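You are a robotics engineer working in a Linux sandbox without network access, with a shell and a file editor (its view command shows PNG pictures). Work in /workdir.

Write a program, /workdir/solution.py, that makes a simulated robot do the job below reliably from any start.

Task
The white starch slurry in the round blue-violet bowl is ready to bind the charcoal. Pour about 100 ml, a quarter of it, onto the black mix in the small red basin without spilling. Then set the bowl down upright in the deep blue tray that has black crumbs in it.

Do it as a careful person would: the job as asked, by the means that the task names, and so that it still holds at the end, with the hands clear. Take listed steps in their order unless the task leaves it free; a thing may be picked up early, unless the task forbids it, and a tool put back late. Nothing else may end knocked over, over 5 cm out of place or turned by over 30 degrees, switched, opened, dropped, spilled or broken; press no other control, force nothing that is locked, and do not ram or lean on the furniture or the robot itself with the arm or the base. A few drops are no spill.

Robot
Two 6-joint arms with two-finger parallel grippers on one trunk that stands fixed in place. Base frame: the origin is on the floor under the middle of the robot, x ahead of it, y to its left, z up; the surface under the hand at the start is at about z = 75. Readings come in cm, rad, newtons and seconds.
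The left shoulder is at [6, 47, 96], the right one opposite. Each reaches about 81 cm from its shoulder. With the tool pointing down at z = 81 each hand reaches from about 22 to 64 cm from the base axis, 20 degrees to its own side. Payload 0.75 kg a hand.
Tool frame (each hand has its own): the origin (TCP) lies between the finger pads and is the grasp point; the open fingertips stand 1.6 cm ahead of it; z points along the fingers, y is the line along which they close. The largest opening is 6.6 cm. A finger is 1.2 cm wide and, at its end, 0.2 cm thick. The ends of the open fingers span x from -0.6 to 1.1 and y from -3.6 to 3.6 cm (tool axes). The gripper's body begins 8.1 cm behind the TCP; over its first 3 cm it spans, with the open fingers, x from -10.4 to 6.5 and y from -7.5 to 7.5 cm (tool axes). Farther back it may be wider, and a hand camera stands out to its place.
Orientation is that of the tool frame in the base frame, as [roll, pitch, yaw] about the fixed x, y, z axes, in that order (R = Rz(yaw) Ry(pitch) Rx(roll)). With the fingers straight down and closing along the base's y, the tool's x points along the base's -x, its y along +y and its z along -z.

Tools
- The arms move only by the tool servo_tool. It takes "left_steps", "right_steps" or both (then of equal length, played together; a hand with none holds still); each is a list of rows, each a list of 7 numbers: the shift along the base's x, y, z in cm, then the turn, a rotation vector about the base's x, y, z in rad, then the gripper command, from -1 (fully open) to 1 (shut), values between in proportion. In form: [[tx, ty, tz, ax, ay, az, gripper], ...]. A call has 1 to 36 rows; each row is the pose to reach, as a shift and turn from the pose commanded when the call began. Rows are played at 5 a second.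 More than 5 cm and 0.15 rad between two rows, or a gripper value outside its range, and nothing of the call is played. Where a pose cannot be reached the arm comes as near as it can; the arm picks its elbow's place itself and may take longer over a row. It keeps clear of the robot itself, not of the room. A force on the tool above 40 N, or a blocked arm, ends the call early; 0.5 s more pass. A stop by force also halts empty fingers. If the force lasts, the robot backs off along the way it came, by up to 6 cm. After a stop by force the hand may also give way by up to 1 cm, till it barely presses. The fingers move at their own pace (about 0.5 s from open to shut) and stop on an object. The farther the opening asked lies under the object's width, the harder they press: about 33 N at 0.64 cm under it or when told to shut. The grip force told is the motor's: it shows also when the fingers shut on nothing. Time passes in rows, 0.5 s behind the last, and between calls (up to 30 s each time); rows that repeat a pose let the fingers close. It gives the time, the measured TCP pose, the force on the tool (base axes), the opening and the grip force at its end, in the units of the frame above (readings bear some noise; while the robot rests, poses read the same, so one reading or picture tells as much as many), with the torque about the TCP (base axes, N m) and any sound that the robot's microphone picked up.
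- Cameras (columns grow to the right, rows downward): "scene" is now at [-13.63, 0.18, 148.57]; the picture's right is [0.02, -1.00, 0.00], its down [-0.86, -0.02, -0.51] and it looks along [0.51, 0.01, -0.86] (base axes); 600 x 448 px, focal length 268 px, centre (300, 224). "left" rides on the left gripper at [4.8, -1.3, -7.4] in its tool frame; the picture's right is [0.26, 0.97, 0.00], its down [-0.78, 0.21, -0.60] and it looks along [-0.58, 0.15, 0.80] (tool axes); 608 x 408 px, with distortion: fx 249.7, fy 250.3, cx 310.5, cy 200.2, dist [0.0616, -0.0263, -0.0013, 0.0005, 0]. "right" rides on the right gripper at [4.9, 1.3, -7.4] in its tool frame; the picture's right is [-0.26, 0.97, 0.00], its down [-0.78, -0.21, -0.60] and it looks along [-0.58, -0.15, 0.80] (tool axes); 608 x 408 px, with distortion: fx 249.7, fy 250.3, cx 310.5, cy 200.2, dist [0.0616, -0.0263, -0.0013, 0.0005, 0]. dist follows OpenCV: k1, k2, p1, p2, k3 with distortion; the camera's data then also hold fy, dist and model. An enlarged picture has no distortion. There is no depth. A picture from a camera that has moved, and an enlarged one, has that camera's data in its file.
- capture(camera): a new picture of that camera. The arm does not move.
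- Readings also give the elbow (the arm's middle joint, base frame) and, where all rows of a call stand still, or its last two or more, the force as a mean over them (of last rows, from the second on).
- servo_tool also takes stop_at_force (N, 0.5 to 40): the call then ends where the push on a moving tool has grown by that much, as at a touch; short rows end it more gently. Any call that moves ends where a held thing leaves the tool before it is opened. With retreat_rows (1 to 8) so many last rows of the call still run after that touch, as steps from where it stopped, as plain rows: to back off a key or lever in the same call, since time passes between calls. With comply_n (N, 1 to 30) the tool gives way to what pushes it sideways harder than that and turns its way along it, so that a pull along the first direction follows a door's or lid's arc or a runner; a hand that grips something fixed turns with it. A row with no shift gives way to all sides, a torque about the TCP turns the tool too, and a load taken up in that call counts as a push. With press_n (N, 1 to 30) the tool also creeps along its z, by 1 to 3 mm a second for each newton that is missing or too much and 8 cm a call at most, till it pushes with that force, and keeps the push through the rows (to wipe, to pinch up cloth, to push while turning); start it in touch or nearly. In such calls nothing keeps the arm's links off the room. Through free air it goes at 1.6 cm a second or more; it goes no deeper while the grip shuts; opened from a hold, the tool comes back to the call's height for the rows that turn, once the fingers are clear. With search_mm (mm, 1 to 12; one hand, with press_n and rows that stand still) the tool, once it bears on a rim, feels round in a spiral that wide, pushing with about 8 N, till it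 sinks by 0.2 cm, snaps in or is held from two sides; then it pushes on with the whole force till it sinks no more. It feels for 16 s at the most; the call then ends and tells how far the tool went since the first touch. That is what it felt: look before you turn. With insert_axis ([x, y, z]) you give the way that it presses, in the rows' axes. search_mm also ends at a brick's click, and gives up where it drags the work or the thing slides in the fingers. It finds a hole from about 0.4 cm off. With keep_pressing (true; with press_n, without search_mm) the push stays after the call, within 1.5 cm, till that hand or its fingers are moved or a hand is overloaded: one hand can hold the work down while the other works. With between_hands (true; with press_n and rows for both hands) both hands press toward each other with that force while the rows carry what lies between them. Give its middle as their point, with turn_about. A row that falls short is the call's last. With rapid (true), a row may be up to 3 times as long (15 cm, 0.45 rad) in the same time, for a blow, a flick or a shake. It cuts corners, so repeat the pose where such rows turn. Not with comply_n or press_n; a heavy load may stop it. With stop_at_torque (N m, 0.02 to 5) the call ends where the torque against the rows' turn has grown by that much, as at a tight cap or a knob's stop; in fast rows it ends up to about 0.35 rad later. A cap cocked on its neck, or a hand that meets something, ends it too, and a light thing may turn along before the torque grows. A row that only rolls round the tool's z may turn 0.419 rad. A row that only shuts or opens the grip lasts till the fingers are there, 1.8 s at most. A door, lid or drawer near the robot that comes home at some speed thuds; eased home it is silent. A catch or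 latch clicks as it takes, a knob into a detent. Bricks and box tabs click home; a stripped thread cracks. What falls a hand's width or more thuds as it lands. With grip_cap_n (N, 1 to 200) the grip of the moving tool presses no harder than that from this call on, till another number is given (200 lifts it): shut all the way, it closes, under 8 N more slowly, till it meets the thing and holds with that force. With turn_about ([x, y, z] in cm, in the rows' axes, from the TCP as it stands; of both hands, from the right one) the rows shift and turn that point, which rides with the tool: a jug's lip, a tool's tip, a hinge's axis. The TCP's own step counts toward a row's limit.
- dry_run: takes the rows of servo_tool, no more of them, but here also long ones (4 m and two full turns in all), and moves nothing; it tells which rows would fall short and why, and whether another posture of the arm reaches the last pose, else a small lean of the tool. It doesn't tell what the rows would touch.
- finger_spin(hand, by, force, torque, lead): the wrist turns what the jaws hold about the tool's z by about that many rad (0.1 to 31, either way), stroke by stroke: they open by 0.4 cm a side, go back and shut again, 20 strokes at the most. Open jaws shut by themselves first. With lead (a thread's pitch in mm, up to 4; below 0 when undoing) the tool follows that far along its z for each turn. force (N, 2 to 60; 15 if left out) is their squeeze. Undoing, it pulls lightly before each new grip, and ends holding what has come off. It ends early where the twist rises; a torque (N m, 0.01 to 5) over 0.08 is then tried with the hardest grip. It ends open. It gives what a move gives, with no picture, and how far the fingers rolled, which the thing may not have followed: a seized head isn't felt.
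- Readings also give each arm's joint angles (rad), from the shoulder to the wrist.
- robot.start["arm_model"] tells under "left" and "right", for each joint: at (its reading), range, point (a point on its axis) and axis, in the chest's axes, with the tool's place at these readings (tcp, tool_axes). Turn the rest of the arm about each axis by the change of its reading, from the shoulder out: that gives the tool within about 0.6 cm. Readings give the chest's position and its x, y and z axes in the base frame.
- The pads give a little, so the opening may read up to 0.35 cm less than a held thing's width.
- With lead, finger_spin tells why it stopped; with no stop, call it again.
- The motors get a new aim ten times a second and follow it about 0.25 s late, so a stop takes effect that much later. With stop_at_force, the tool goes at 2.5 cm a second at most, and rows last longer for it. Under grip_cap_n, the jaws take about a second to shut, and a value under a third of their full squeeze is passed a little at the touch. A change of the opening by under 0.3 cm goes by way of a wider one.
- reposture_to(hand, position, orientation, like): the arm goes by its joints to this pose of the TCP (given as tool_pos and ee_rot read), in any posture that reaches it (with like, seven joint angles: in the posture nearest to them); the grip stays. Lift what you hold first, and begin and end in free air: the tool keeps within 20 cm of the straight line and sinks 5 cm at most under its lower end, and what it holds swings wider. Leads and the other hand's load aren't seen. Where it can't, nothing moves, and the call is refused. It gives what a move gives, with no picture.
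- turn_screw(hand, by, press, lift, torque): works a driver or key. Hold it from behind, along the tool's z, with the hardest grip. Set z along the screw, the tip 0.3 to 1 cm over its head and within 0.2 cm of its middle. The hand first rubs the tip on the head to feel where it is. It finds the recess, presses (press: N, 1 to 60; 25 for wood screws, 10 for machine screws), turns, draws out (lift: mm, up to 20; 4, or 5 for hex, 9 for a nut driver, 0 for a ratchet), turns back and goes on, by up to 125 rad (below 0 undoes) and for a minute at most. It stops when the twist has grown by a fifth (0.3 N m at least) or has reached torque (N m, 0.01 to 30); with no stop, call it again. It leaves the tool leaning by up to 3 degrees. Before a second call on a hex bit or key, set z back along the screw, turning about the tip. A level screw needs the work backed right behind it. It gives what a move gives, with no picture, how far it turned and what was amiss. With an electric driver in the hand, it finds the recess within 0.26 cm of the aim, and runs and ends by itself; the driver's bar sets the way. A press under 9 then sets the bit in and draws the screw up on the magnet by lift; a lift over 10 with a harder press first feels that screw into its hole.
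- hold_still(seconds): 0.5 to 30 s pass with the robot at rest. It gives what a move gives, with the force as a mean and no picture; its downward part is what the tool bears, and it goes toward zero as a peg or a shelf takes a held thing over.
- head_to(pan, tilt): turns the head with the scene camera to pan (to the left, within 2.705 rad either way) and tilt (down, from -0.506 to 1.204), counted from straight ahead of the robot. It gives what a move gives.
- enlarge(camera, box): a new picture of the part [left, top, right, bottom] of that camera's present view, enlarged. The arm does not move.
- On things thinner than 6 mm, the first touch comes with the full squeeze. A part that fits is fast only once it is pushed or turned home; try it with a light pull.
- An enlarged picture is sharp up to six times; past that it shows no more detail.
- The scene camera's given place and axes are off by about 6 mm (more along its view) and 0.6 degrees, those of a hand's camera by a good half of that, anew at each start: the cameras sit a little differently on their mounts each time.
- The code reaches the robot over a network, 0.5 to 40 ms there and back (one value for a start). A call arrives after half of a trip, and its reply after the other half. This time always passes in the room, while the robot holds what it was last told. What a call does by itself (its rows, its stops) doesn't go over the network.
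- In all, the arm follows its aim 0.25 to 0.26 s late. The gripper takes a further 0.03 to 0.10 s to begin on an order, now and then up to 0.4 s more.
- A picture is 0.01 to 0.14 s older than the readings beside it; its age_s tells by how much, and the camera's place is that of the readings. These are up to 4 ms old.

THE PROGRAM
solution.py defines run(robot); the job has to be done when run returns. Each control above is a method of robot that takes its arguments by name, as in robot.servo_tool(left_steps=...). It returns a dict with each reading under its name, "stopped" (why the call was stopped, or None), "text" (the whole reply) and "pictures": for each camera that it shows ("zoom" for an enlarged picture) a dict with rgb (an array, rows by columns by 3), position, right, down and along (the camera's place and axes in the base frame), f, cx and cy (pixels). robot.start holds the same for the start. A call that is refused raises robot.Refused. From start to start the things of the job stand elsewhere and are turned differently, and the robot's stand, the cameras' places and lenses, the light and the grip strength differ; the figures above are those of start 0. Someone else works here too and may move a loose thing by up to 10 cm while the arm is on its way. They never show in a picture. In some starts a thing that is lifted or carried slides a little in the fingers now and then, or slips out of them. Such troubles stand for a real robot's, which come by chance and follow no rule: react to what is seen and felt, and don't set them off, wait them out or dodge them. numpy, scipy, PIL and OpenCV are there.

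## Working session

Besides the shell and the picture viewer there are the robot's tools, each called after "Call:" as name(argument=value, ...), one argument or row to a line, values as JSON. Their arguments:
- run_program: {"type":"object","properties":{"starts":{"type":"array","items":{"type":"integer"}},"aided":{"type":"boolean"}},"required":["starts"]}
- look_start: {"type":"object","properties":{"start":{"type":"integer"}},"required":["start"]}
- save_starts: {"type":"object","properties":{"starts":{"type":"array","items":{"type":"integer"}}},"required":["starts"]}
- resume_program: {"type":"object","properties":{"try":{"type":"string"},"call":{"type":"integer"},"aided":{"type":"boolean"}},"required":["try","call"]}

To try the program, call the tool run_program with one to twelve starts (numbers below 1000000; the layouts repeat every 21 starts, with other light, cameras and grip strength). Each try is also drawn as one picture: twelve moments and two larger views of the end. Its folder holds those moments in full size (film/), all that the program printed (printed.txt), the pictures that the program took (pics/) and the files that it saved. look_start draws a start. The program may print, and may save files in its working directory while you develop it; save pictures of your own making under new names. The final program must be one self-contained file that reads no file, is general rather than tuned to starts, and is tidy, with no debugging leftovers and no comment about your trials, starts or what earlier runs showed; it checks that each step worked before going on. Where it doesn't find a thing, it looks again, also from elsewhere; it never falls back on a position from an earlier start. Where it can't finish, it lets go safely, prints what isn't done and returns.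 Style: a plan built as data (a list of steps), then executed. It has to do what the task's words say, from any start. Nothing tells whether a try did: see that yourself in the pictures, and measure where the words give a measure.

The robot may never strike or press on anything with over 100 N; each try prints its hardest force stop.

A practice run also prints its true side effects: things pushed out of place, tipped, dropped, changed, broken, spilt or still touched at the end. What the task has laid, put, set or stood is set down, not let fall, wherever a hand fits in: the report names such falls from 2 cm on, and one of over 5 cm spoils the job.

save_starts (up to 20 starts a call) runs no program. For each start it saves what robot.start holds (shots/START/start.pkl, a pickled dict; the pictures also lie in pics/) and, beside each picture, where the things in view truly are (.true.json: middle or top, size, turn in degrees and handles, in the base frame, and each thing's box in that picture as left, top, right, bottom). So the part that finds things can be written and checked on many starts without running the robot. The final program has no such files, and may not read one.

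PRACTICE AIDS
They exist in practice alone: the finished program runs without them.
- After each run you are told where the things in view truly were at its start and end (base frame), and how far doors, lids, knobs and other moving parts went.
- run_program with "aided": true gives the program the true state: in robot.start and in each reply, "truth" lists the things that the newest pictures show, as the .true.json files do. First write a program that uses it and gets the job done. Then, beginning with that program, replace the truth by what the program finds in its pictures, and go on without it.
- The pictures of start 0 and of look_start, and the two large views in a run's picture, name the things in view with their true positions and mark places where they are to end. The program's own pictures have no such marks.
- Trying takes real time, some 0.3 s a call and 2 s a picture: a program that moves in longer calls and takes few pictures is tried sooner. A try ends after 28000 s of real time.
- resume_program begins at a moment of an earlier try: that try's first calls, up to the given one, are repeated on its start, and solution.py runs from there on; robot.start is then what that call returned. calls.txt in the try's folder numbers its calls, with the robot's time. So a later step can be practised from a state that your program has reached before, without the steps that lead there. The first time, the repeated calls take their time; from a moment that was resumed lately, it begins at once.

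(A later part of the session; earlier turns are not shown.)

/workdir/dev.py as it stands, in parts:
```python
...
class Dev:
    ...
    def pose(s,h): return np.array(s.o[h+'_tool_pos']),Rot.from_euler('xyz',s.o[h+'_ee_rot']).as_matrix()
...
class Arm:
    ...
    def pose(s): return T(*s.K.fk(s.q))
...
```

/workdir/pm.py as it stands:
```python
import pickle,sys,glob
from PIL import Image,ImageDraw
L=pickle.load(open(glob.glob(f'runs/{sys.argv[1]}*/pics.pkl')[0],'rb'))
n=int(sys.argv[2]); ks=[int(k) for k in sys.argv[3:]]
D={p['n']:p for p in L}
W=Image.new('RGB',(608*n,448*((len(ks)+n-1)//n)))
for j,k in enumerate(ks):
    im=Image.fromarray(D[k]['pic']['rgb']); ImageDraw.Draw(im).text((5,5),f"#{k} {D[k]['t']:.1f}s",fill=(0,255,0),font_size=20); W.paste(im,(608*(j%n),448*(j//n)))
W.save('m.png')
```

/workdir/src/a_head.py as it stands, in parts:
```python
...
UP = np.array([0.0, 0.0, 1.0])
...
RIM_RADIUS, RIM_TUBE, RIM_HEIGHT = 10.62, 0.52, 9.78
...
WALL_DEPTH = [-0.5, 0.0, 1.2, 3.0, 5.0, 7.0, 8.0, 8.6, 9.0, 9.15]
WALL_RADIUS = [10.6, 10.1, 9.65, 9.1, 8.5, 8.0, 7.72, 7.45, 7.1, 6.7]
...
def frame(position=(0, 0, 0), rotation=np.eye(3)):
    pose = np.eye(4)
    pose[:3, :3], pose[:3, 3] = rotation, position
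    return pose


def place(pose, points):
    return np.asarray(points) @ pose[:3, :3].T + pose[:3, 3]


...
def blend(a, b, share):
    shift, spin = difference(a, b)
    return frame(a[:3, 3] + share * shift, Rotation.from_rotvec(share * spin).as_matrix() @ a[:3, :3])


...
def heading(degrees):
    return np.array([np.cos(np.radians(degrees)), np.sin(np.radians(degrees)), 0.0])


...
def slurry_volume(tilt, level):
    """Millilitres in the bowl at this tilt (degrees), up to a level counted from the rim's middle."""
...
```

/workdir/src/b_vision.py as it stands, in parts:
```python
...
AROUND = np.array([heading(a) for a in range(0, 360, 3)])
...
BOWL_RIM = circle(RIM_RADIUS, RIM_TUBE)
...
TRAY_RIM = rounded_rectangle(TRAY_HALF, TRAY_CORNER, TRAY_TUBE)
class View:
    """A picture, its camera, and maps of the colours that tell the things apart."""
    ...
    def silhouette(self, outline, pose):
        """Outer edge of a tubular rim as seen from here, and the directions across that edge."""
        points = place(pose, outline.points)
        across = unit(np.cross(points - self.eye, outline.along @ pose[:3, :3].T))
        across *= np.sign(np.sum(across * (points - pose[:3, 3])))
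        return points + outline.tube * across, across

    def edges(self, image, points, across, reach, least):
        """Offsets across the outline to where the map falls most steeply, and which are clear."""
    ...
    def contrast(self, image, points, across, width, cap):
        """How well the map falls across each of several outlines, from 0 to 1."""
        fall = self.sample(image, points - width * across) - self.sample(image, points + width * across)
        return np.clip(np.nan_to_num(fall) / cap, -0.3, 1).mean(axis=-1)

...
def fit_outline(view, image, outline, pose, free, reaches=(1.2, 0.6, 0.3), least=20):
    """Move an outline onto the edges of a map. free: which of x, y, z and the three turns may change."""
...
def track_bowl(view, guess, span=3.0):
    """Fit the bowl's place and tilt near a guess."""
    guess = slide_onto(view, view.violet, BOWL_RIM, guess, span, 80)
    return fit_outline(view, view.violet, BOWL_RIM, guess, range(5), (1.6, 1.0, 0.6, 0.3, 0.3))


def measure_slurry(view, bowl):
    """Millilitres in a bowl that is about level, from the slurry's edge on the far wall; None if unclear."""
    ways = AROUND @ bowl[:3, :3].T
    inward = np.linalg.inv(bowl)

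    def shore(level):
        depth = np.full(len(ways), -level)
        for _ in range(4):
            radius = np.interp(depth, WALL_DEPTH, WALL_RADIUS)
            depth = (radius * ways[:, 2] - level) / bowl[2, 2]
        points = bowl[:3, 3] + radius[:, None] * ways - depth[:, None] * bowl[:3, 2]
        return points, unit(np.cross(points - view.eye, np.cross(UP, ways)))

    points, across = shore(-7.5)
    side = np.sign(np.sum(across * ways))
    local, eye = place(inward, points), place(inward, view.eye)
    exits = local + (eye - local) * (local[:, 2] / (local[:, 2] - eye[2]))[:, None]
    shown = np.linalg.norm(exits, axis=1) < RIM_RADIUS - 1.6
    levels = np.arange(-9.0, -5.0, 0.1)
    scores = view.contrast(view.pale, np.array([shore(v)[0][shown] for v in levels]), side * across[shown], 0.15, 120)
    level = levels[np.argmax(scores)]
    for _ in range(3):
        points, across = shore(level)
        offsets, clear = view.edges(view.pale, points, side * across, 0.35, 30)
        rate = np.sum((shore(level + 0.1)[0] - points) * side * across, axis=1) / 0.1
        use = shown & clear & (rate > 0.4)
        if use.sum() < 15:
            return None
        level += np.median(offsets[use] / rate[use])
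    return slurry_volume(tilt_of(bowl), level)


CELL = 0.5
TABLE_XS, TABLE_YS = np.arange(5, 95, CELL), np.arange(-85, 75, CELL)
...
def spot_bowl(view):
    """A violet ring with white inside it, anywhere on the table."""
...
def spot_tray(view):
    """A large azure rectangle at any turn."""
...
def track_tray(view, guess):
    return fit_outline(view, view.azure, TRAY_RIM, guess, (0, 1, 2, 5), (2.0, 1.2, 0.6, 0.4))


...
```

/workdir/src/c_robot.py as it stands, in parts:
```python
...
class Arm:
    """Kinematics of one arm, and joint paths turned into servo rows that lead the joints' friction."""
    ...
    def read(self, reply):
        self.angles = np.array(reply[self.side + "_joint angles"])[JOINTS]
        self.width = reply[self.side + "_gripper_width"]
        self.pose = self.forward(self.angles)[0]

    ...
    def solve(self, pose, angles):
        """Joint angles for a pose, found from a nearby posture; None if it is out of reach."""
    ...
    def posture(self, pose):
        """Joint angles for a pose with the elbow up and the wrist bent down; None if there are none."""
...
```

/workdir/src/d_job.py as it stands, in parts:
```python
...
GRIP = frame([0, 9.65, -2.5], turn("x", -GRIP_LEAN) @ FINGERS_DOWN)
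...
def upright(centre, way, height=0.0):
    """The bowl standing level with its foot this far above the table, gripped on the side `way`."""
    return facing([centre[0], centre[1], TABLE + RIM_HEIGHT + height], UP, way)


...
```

View /workdir/m.png

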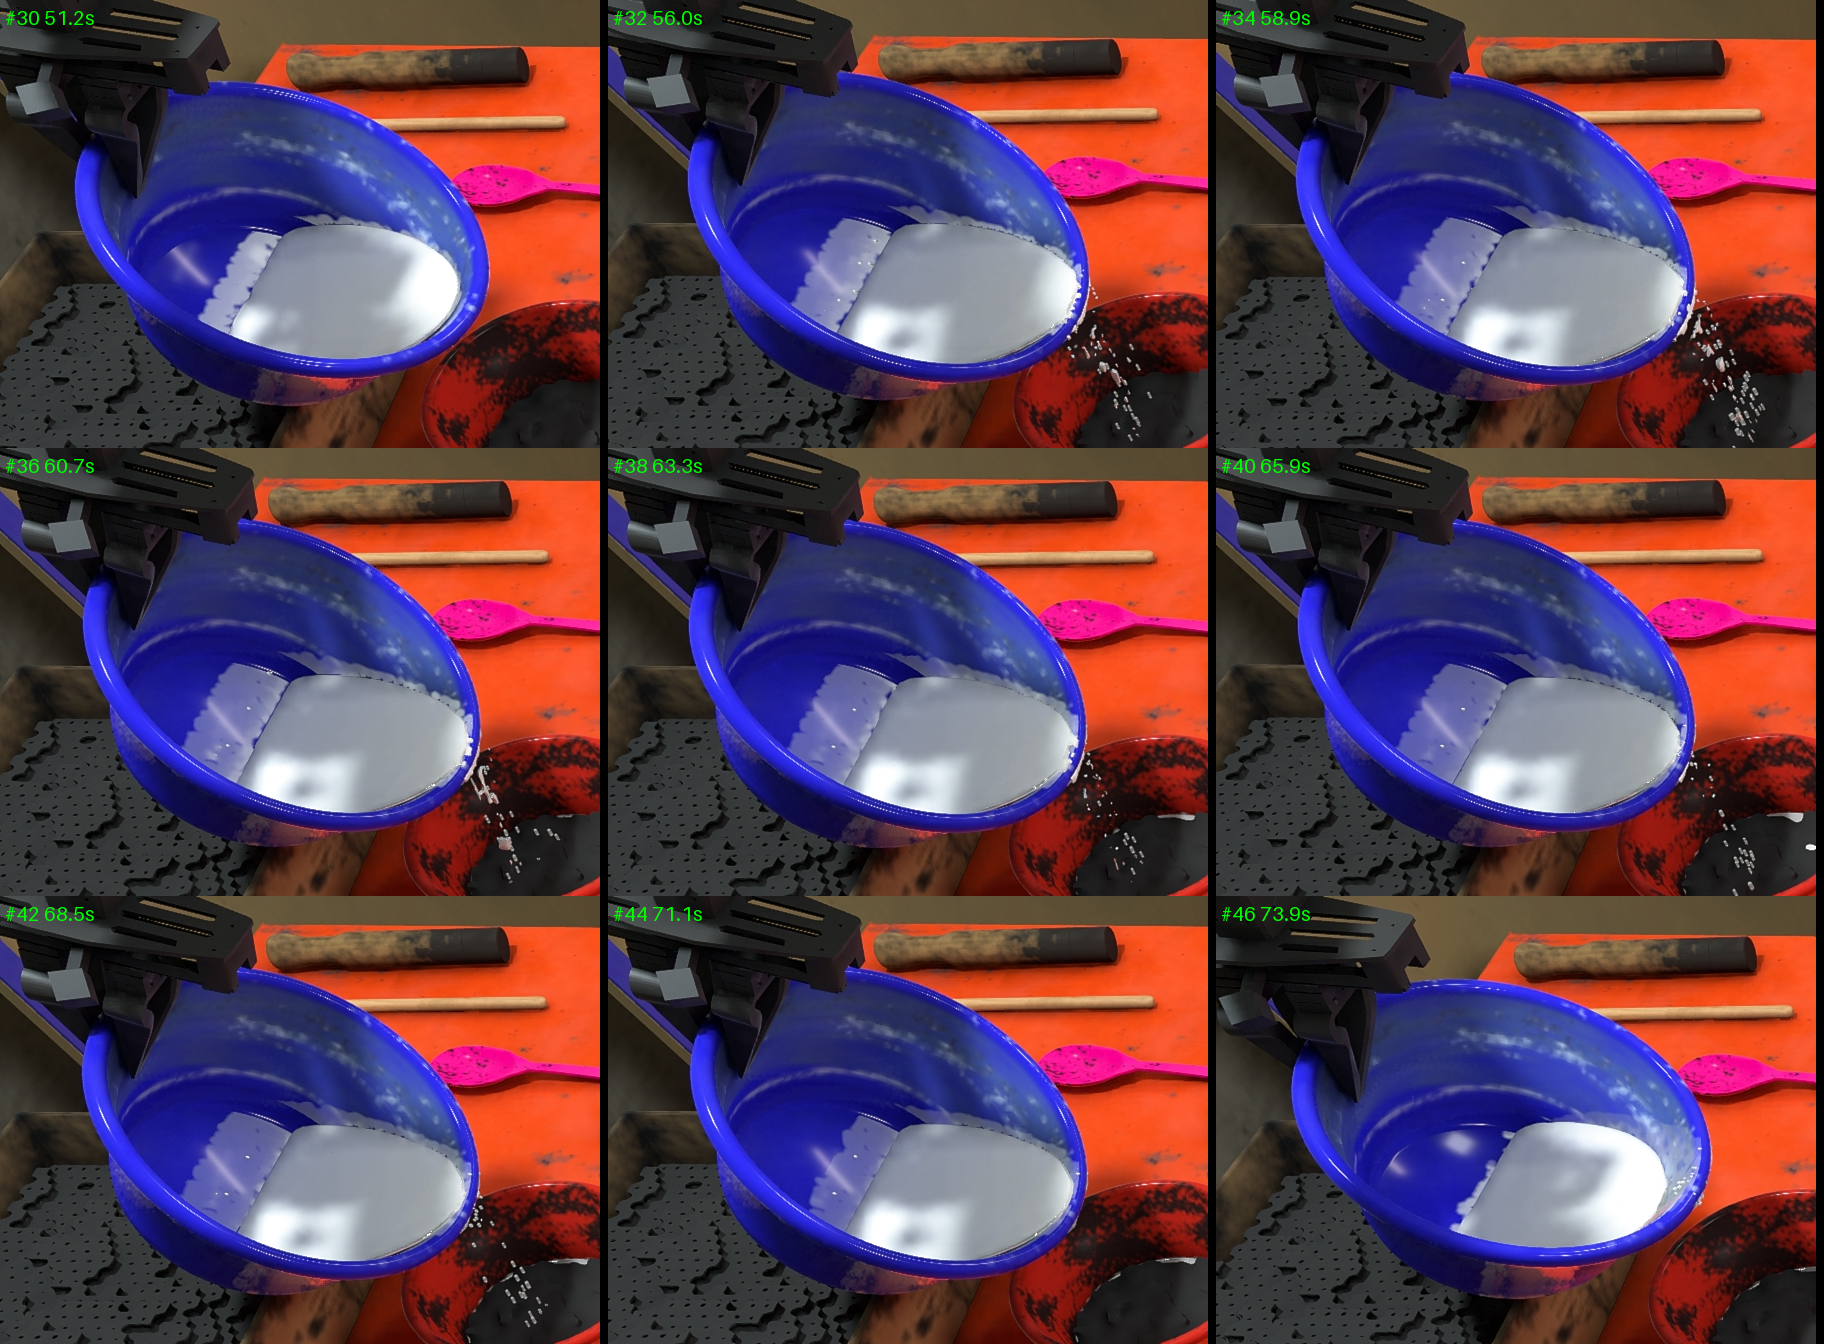

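```bash
cd /workdir && cat dev.py | head -40; ls shots/4; python3 - <<'E'
import pickle,json,numpy as np,time
exec(open('src/a_head.py').read()+open('src/b_vision.py').read()+open('src/c_robot.py').read()+open('src/d_job.py').read())
s=pickle.load(open('shots/4/start.pkl','rb'))
arm=Arm(s,'right')
print(arm.limits.T)
g=frame([0,8.87,-2.59],Rotation.from_rotvec(np.radians([0.91,3.79,8.26])).as_matrix()@GRIP[:3,:3])
print(json.load(open('shots/4/pics/000_scene.true.json')) if 0 else '')
for G in (GRIP,g):
  a=upright([47.6,.3],heading(-110),14); b=upright([41.3,-27.9],heading(-70),14)
  q=arm.posture(a@G); print(q)
  t=time.time()
  for sh in np.linspace(0,1,11):
    q2=arm.solve(blend(a,b,sh)@G,q)
    print(round(sh,1),None if q2 is None else q2.round(2))
    if q2 is not None:q=q2
  print(time.time()-t)
E
```

```text
import numpy as np, pickle, os, time
from scipy.spatial.transform import Rotation as Rot
def proj(p,P):
    d=np.array(P)-p['position']
    return np.stack([p['cx']+p['f']*(d@p['right'])/(d@p['along']),p['cy']+p['f']*(d@p['down'])/(d@p['along'])],-1)
def rz(a): return Rot.from_rotvec([0,0,a]).as_matrix()
def ry(a): return Rot.from_rotvec([0,a,0]).as_matrix()
def rx(a): return Rot.from_rotvec([a,0,0]).as_matrix()
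DOWN=np.diag([-1.,1,-1])
rad=np.radians
class Dev:
    def __init__(s,robot):
        s.r=robot; s.o=robot.start; s.g={'left':-1,'right':-1}; s.log={}; s.truth={}
        s.upd(s.o)
    def upd(s,o):
        for t in o.get('truth') or []: s.truth[t['name']]=t
        if 'left_tool_pos' in o: s.o=o
        return o
    def pose(s,h): return np.array(s.o[h+'_tool_pos']),Rot.from_euler('xyz',s.o[h+'_ee_rot']).as_matrix()
    def rows(s,h,p,R,n,hold=0):
        p0,R0=s.pose(h); d=np.array(p)-p0; rv=Rot.from_matrix(R@R0.T).as_rotvec()
        u=np.arange(1,n+1)/n; u=(1-np.cos(np.pi*u))/2
        u=list(u)+[1]*hold
        return [list(d*k)+list(rv*k)+[s.g[h]] for k in u]
    def n(s,h,p,R,v=3,w=.09):
        p0,R0=s.pose(h)
        return int(min(34,max(2,np.ceil(max(np.linalg.norm(p-p0)/v,Rot.from_matrix(R@R0.T).magnitude()/w)))))
    def go(s,v=3,w=.09,kw={},**t):
        n=max(s.n(h,np.array(p),R,v,w) for h,(p,R) in t.items())
        o=s.upd(s.r.servo_tool(**{h+'_steps':s.rows(h,p,R,n,2) for h,(p,R) in t.items()},**kw))
        for h,(p,R) in t.items():
            p1,R1=s.pose(h)
            print(h,'t',o['time_s'],'err',(p1-p).round(2),np.degrees(Rot.from_matrix(R1@R.T).as_rotvec()).round(1),'F',o[h+'_contact_force'],'T',o[h+'_wrist_torque'],'w',o[h+'_gripper_width'],o[h+'_finger_force'],'q',o[h+'_joint angles'],o['stopped'])
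        return o
    def grip(s,h,g,n=5,**kw):
        s.g[h]=g
        o=s.upd(s.r.servo_tool(**{h+'_steps':[[0]*6+[g]]*n},**kw))
        print('grip',h,o[h+'_gripper_width'],o[h+'_finger_force'],o[h+'_contact_force'],o['stopped'])
    def cap(s,c,name):
        o=s.upd(s.r.capture(camera=c)); p=o['pictures'][c]; s.log[name]=dict(pic=p,truth=o.get('truth'),o={k:v for k,v in s.o.items() if k not in('pictures','arm_model')}); s.last=getattr(s,'last',{}); s.last[c]=p; return p
pics
start.pkl
[[-3.05433 -1.81514  0.03491 -3.05433 -1.8326  -3.05433]
 [ 3.05433  1.22173  3.10669  3.05433  2.19911  3.05433]]

[ 0.70774828  0.40752997  1.39193119  0.25424218  0.970664   -2.19059427]
0.0 [ 0.71  0.41  1.39  0.25  0.97 -2.19]
0.1 [ 0.65  0.36  1.47  0.31  0.98 -2.35]
0.2 [ 0.58  0.31  1.54  0.36  1.   -2.51]
0.3 [ 0.51  0.28  1.59  0.4   1.03 -2.66]
0.4 [ 0.44  0.25  1.63  0.43  1.08 -2.8 ]
0.5 [ 0.37  0.24  1.65  0.45  1.13 -2.94]
0.6 None
0.7 None
0.8 None
0.9 None
1.0 None
0.025344371795654297
[ 0.71891917  0.4394474   1.3392499   0.23518383  1.00120164 -2.32445015]
0.0 [ 0.72  0.44  1.34  0.24  1.   -2.32]
0.1 [ 0.66  0.38  1.43  0.29  1.   -2.48]
0.2 [ 0.6   0.34  1.5   0.34  1.02 -2.63]
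0.3 [ 0.53  0.3   1.56  0.38  1.04 -2.78]
0.4 [ 0.47  0.27  1.6   0.41  1.08 -2.93]
0.5 None
0.6 None
0.7 None
0.8 None
0.9 None
1.0 None
0.028925657272338867
```

```bash
cd /workdir && python3 - <<'E'
import json,glob
for n in range(21):
    f=glob.glob(f'shots/{n}/**/*scene*.true.json',recursive=True)[0]
    T=json.load(open(f))
    if n==0: print(T)
    T=T if isinstance(T,list) else T.get('things',T)
    print(n,[(t['name'][:9],t.get('centre'),t.get('turn',t.get('yaw'))) for t in T])
E
```

```text
{'time_s': 0.0, 'things': [{'name': 'purple mixing bowl', 'centre': [33.8, 11.3, 80.1], 'size': [22.6, 22.2, 10.3], 'yaw': -174.0, 'tilt': 0, 'foot_top_z': [75.0, 85.3], 'box': [228, 168, 304, 234]}, {'name': 'red basin', 'centre': [50.7, 35.3, 79.1], 'size': [17.9, 17.7, 8.2], 'yaw': -10.0, 'tilt': 0, 'foot_top_z': [75.0, 83.2], 'box': [173, 140, 227, 187]}, {'name': 'blue tray', 'top': [38.9, -30.4, 75.4], 'size': [32.8, 24.4], 'yaw': 99.0}, {'name': 'deep blue tray', 'centre': [38.9, -30.4, 78.0], 'size': [37.7, 29.3, 6.0], 'yaw': 99.0, 'tilt': 0, 'foot_top_z': [75.0, 81.0], 'box': [334, 155, 473, 241]}, {'name': 'steel pipe mould', 'centre': [39.5, -36.7, 81.2], 'size': [4.1, 4.1, 11.6], 'yaw': -158.0, 'tilt': 0, 'foot_top_z': [75.4, 87.0], 'box': [407, 174, 434, 207]}]}
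0 [('purple mi', [33.8, 11.3, 80.1], -174.0), ('red basin', [50.7, 35.3, 79.1], -10.0), ('blue tray', None, 99.0), ('deep blue', [38.9, -30.4, 78.0], 99.0), ('steel pip', [39.5, -36.7, 81.2], -158.0)]
1 [('purple mi', [44.6, 10.3, 80.1], 70.0), ('red basin', [53.5, 39.6, 79.1], 111.0), ('blue tray', None, 174.0), ('deep blue', [47.8, -30.5, 78.0], 174.0), ('steel pip', [54.0, -31.7, 81.2], -84.0)]
2 [('purple mi', [41.4, 5.5, 80.1], -168.0), ('red basin', [50.5, 37.4, 79.1], 162.0), ('blue tray', None, 38.0), ('steel pip', [39.7, -41.5, 81.2], 141.0), ('deep blue', [44.9, -37.9, 78.0], 38.0)]
3 [('purple mi', [52.0, -3.0, 80.1], 90.0), ('red basin', [56.4, 20.8, 79.1], 73.0), ('blue tray', None, 167.0), ('steel pip', [50.5, -37.0, 81.2], -91.0), ('deep blue', [44.5, -35.1, 78.0], 167.0)]
4 [('purple mi', [47.0, 2.0, 80.1], 90.0), ('red basin', [49.7, 37.8, 79.1], -53.0), ('blue tray', None, 79.0), ('deep blue', [41.9, -35.7, 78.0], 79.0), ('steel pip', [40.3, -41.8, 81.2], -178.0)]
5 [('purple mi', [43.6, 6.4, 80.1], 92.0), ('red basin', [53.0, 29.6, 79.1], -6.0), ('blue tray', None, -161.0), ('steel pip', [49.2, -30.4, 81.2], -59.0), ('deep blue', [43.1, -32.0, 78.0], -161.0)]
6 [('purple mi', [48.5, -0.9, 80.1], -172.0), ('red basin', [57.5, 33.9, 79.1], -41.0), ('blue tray', None, 95.0), ('deep blue', [44.5, -38.7, 78.0], 95.0), ('steel pip', [44.6, -45.0, 81.2], -163.0)]
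7 [('purple mi', [38.8, 6.4, 80.1], -2.0), ('red basin', [49.4, 35.4, 79.1], -10.0), ('blue tray', None, -131.0), ('steel pip', [50.4, -34.0, 81.2], -28.0), ('deep blue', [46.0, -38.5, 78.0], -131.0)]
8 [('purple mi', [49.7, 2.5, 80.1], 97.0), ('red basin', [58.4, 28.0, 79.1], 92.0), ('blue tray', None, -97.0), ('steel pip', [53.0, -26.3, 81.2], 5.0)]
9 [('purple mi', [42.4, 8.3, 80.1], 114.0), ('red basin', [53.8, 39.9, 79.1], -14.0), ('blue tray', None, 53.0), ('steel pip', [41.2, -38.6, 81.2], 156.0), ('deep blue', [45.3, -33.8, 78.0], 53.0)]
10 [('purple mi', [45.4, 0.5, 80.1], 166.0), ('red basin', [48.0, 33.7, 79.1], 86.0), ('blue tray', None, 69.0), ('deep blue', [38.9, -41.7, 78.0], 69.0), ('steel pip', [36.3, -47.4, 81.2], 172.0)]
11 [('purple mi', [52.9, -3.8, 80.1], 180.0), ('red basin', [56.0, 30.6, 79.1], 129.0), ('blue tray', None, 154.0)]
12 [('purple mi', [38.0, 1.6, 80.1], 110.0), ('red basin', [59.7, 30.7, 79.1], 106.0), ('blue tray', None, 166.0), ('deep blue', [48.7, -42.8, 78.0], 166.0)]
13 [('purple mi', [40.8, -4.9, 80.1], 168.0), ('red basin', [48.2, 26.4, 79.1], 61.0), ('blue tray', None, -93.0), ('steel pip', [46.1, -35.9, 81.2], 10.0), ('deep blue', [45.3, -42.2, 78.0], -93.0)]
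14 [('purple mi', [47.6, 5.8, 80.1], 47.0), ('red basin', [54.2, 34.2, 79.1], 177.0), ('blue tray', None, 52.0), ('steel pip', [41.0, -43.7, 81.2], 155.0), ('deep blue', [45.2, -39.0, 78.0], 52.0)]
15 [('purple mi', [49.2, -0.7, 80.1], -2.0), ('red basin', [53.5, 23.2, 79.1], 4.0), ('blue tray', None, 96.0), ('deep blue', [39.3, -37.7, 78.0], 96.0), ('steel pip', [39.5, -44.0, 81.2], -162.0)]
16 [('purple mi', [48.5, 12.1, 80.1], -28.0), ('red basin', [51.4, 41.6, 79.1], 58.0), ('blue tray', None, 151.0), ('deep blue', [45.0, -34.1, 78.0], 151.0), ('steel pip', [50.3, -37.6, 81.2], -107.0)]
17 [('purple mi', [47.0, -3.0, 80.1], 90.0), ('red basin', [48.0, 21.4, 79.1], -9.0), ('blue tray', None, 118.0), ('deep blue', [48.4, -40.4, 78.0], 118.0), ('steel pip', [50.9, -46.2, 81.2], -140.0)]
18 [('purple mi', [34.3, 1.5, 80.1], -1.0), ('red basin', [49.1, 28.1, 79.1], 65.0), ('blue tray', None, -172.0), ('steel pip', [50.0, -37.2, 81.2], -70.0), ('deep blue', [43.7, -37.6, 78.0], -172.0)]
19 [('purple mi', [36.4, 0.8, 80.1], 169.0), ('red basin', [50.6, 30.9, 79.1], 116.0), ('blue tray', None, 180.0), ('steel pip', [50.1, -32.8, 81.2], -78.0), ('deep blue', [43.8, -32.3, 78.0], 180.0)]
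20 [('purple mi', [46.6, -1.1, 80.1], 97.0), ('red basin', [53.0, 30.2, 79.1], -131.0), ('blue tray', None, -178.0), ('deep blue', [43.4, -37.4, 78.0], -178.0), ('steel pip', [49.7, -37.6, 81.2], -75.0)]
```

```bash
cd /workdir && cp -r src src_v1 && cat tv.py | head -60; python3 - <<'E'
import pickle
L=pickle.load(open('runs/010_start3/log.pkl','rb'))
print({k:(v['pic']['rgb'].shape,round(v['pic']['f'])) for k,v in L.items()})
E
```

```text
import pickle,glob,time,sys
exec(open('src/a_head.py').read()+open('src/b_vision.py').read())
np.set_printoptions(precision=2,suppress=True,linewidth=220)
def truth(L):
    T={}
    for e in L.values():
        for t in e['truth'] or []: T.setdefault(t['name'],t)
    return T
if __name__=='__main__':
  for r in sorted(glob.glob('runs/010_*')):
    L=pickle.load(open(r+'/log.pkl','rb')); T=truth(L); t0=time.time()
    V=View(L['s0']['pic']); b=spot_bowl(V); Z=View(L['b0']['pic']); bf=track_bowl(Z,b.pose); ml=measure_slurry(Z,bf.pose)
    C=frame([0,0,TABLE+RIM_HEIGHT-bf.pose[2,3]])
    V=View(L['s0']['pic'],C); s=spot_basin(V); sf=track_basin(View(L['r0']['pic'],C),s.pose)
    t=spot_tray(V); Z=View(L['t0']['pic'],C); tf=track_tray(Z,t.pose); p=spot_pipe(Z,tf.pose)
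    eb=bf.pose[:2,3]-T['purple mixing bowl']['centre'][:2]
    yaw=np.degrees(np.arctan2(tf.pose[1,0],tf.pose[0,0]))
    print(r[14:],f'bowl {b.seen:.2f} {bf.seen:.2f}',eb,f'ml {ml:.0f} | basin {s.seen:.2f} {sf.seen:.2f}',sf.pose[:2,3]-T['red basin']['centre'][:2]-eb,f'| tray {t.seen:.2f} {tf.seen:.2f}',tf.pose[:3,3]-T['blue tray']['top']-[*eb,5.25],round((yaw-T['blue tray']['yaw']+90)%180-90,1),f'| pipe {p.seen:.2f}',place(np.linalg.inv(tf.pose),p.pose[:3,3])[:2],round(time.time()-t0,1))
  print([(a,round(slurry_volume(a,-RIM_RADIUS*np.sin(np.radians(a))+RIM_TUBE))) for a in range(42,68,2)])
  L=pickle.load(open('runs/009_start4/log.pkl','rb'))
  for k in ('b0','b1','p0','q0','b2'):
    e=L[k];t=[t for t in e['truth'] if t['name']=='purple mixing bowl'][0]; Z=View(e['pic']); f=track_bowl(Z,frame(np.array(t['centre'])+[1,1,4])); print(k,f.seen,tilt_of(f.pose),measure_slurry(Z,f.pose))
{'s0': ((448, 600, 3), 225), 'b0': ((448, 600, 3), 1724), 'r0': ((448, 600, 3), 2165), 't0': ((448, 600, 3), 837), 'left10': ((408, 608, 3), 250), 'right10': ((408, 608, 3), 250)}
```

```bash
cd /workdir && python3 - <<'E'
import re
s=open('src/b_vision.py').read()
a=s.index('def measure_slurry'); b=s.index('CELL = 0.5')
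s=s[:a]+'''def measure_slurry(view, bowl):
    """Millilitres in the standing bowl, from the slurry's edge on the far wall; None if it is unclear."""
    def shore(depth):
        return place(bowl, np.interp(depth, WALL_DEPTH, WALL_RADIUS) * AROUND - depth * UP)

    across = view.silhouette(BOWL_RIM, frame(-7.5 * UP) @ bowl)[1]
    inward = np.linalg.inv(bowl)
    local, eye = place(inward, shore(7.5)), place(inward, view.eye)
    exits = local + (eye - local) * (local[:, 2] / (local[:, 2] - eye[2]))[:, None]
    shown = np.linalg.norm(exits, axis=1) < RIM_RADIUS - 1.6
    depths = np.arange(5.0, 9.0, 0.1)
    depth = depths[np.argmax(view.contrast(view.pale, np.array([shore(d)[shown] for d in depths]), across[shown], 0.15, 120))]
    for _ in range(3):
        offsets, clear = view.edges(view.pale, shore(depth), across, 0.35, 30)
        rate = np.sum((shore(depth - 0.1) - shore(depth)) * across, axis=1) / 0.1
        use = shown & clear & (rate > 0.4)
        if use.sum() < 15:
            return None
        depth -= np.median(offsets[use] / rate[use])
    return slurry_volume(0, -depth)


'''+s[b:]
open('src/b_vision.py','w').write(s)
E
cat > tl.py <<'E'
import pickle,glob
exec(open('src/a_head.py').read()+open('src/b_vision.py').read())
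ns={}; exec(open('src_v1/a_head.py').read()+open('src_v1/b_vision.py').read(),ns)
np.set_printoptions(precision=2,suppress=True,linewidth=220)
for r in sorted(glob.glob('runs/010_*')):
    L=pickle.load(open(r+'/log.pkl','rb'))
    V=View(L['s0']['pic']); b=spot_bowl(V); Z=View(L['b0']['pic']); bf=track_bowl(Z,b.pose)
    t=spot_tray(V); ZT=View(L['t0']['pic']); tf=fit_outline(ZT,ZT.azure,TRAY_RIM,track_tray(ZT,t.pose).pose,range(6),(0.6,0.4,0.4))
    print(r,round(measure_slurry(Z,bf.pose),1),round(ns['measure_slurry'](Z,bf.pose),1),np.degrees(bf.pose[:2,2]),np.degrees(tf.pose[:2,2]),bf.pose[:3,3],round(bf.seen,2))
P={p['n']:p for p in pickle.load(open('runs/011_start4/pics.pkl','rb'))}
for n in (4,64):
    b=spot_bowl(View(P[n]['pic'])); Z=View(P[n+1]['pic']); bf=track_bowl(Z,b.pose); print(measure_slurry(Z,bf.pose),np.degrees(bf.pose[:2,2]))
E
python3 tl.py
```

```text
runs/010_start0 391.6 406.3 [-0.59 -0.02] [0.31 0.5 ] [34.18 11.39 84.41] 1.0
runs/010_start1 397.7 409.1 [-0.4  -0.76] [-0.25 -0.51] [44.26 11.71 84.83] 0.99
runs/010_start10 395.4 399.4 [-0.12  0.18] [0.54 0.39] [44.58 -0.1  84.54] 1.0
runs/010_start11 400.4 403.1 [-0.26 -0.17] [0.02 0.13] [52.25 -4.06 83.44] 1.0
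runs/010_start12 397.1 399.3 [-0.15  0.02] [0.23 0.13] [38.41  1.34 84.75] 0.98
runs/010_start2 398.4 399.5 [-0.08 -0.17] [ 0.46 -0.13] [40.96  5.61 84.32] 1.0
runs/010_start3 401.6 422.2 [-0.86 -0.46] [-0.78 -0.36] [52.04 -2.76 85.62] 1.0
runs/010_start5 404.9 411.3 [-0.3  -0.17] [-0.21 -0.22] [42.72  5.64 85.57] 1.0
runs/010_start6 406.1 406.7 [-0.04  0.09] [0.61 0.66] [49.11 -0.73 84.33] 1.0
runs/010_start7 396.6 410.0 [-0.62 -0.2 ] [0.17 0.02] [38.2   7.27 84.6 ] 0.96
runs/010_start8 406.7 412.2 [-0.28 -0.15] [0.25 0.17] [49.14  2.89 84.81] 0.98
runs/010_start9 392.9 407.8 [-0.59  0.49] [0.15 0.75] [43.01  6.39 85.38] 1.0
404.18453695202084 [-0.23 -0.65]
327.02053947908695 [-0.24 -0.66]
```

```bash
cd /workdir && python3 - <<'E'
import pickle
P={p['n']:p for p in pickle.load(open('runs/011_start4/pics.pkl','rb'))}
for n in (4,5,7): print({k:v for k,v in P[n]['pic'].items() if k!='rgb'})
E
python3 pm.py 011 3 13 18 20 73 78 80
```

```text
{'position': array([-12.8 ,  -0.  , 149.52]), 'right': array([-4.e-04, -1.e+00,  0.e+00]), 'down': array([-7.848e-01,  3.000e-04, -6.198e-01]), 'along': array([ 6.198e-01, -2.000e-04, -7.848e-01]), 'f': 261.7, 'cx': 300.0, 'cy': 224.0, 'age_s': 0.033}
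{'position': array([-12.8 ,  -0.  , 149.52]), 'right': array([-3.e-04, -1.e+00,  0.e+00]), 'down': array([-7.848e-01,  3.000e-04, -6.198e-01]), 'along': array([ 6.198e-01, -2.000e-04, -7.848e-01]), 'f': 1721.7, 'cx': 329.6, 'cy': 336.8, 'age_s': 0.036}
{'position': array([-12.79,  -0.  , 149.52]), 'right': array([-3.e-04, -1.e+00,  0.e+00]), 'down': array([-7.847e-01,  3.000e-04, -6.198e-01]), 'along': array([ 6.198e-01, -2.000e-04, -7.847e-01]), 'f': 1711.7, 'cx': 996.2, 'cy': 364.9, 'age_s': 0.022}
```

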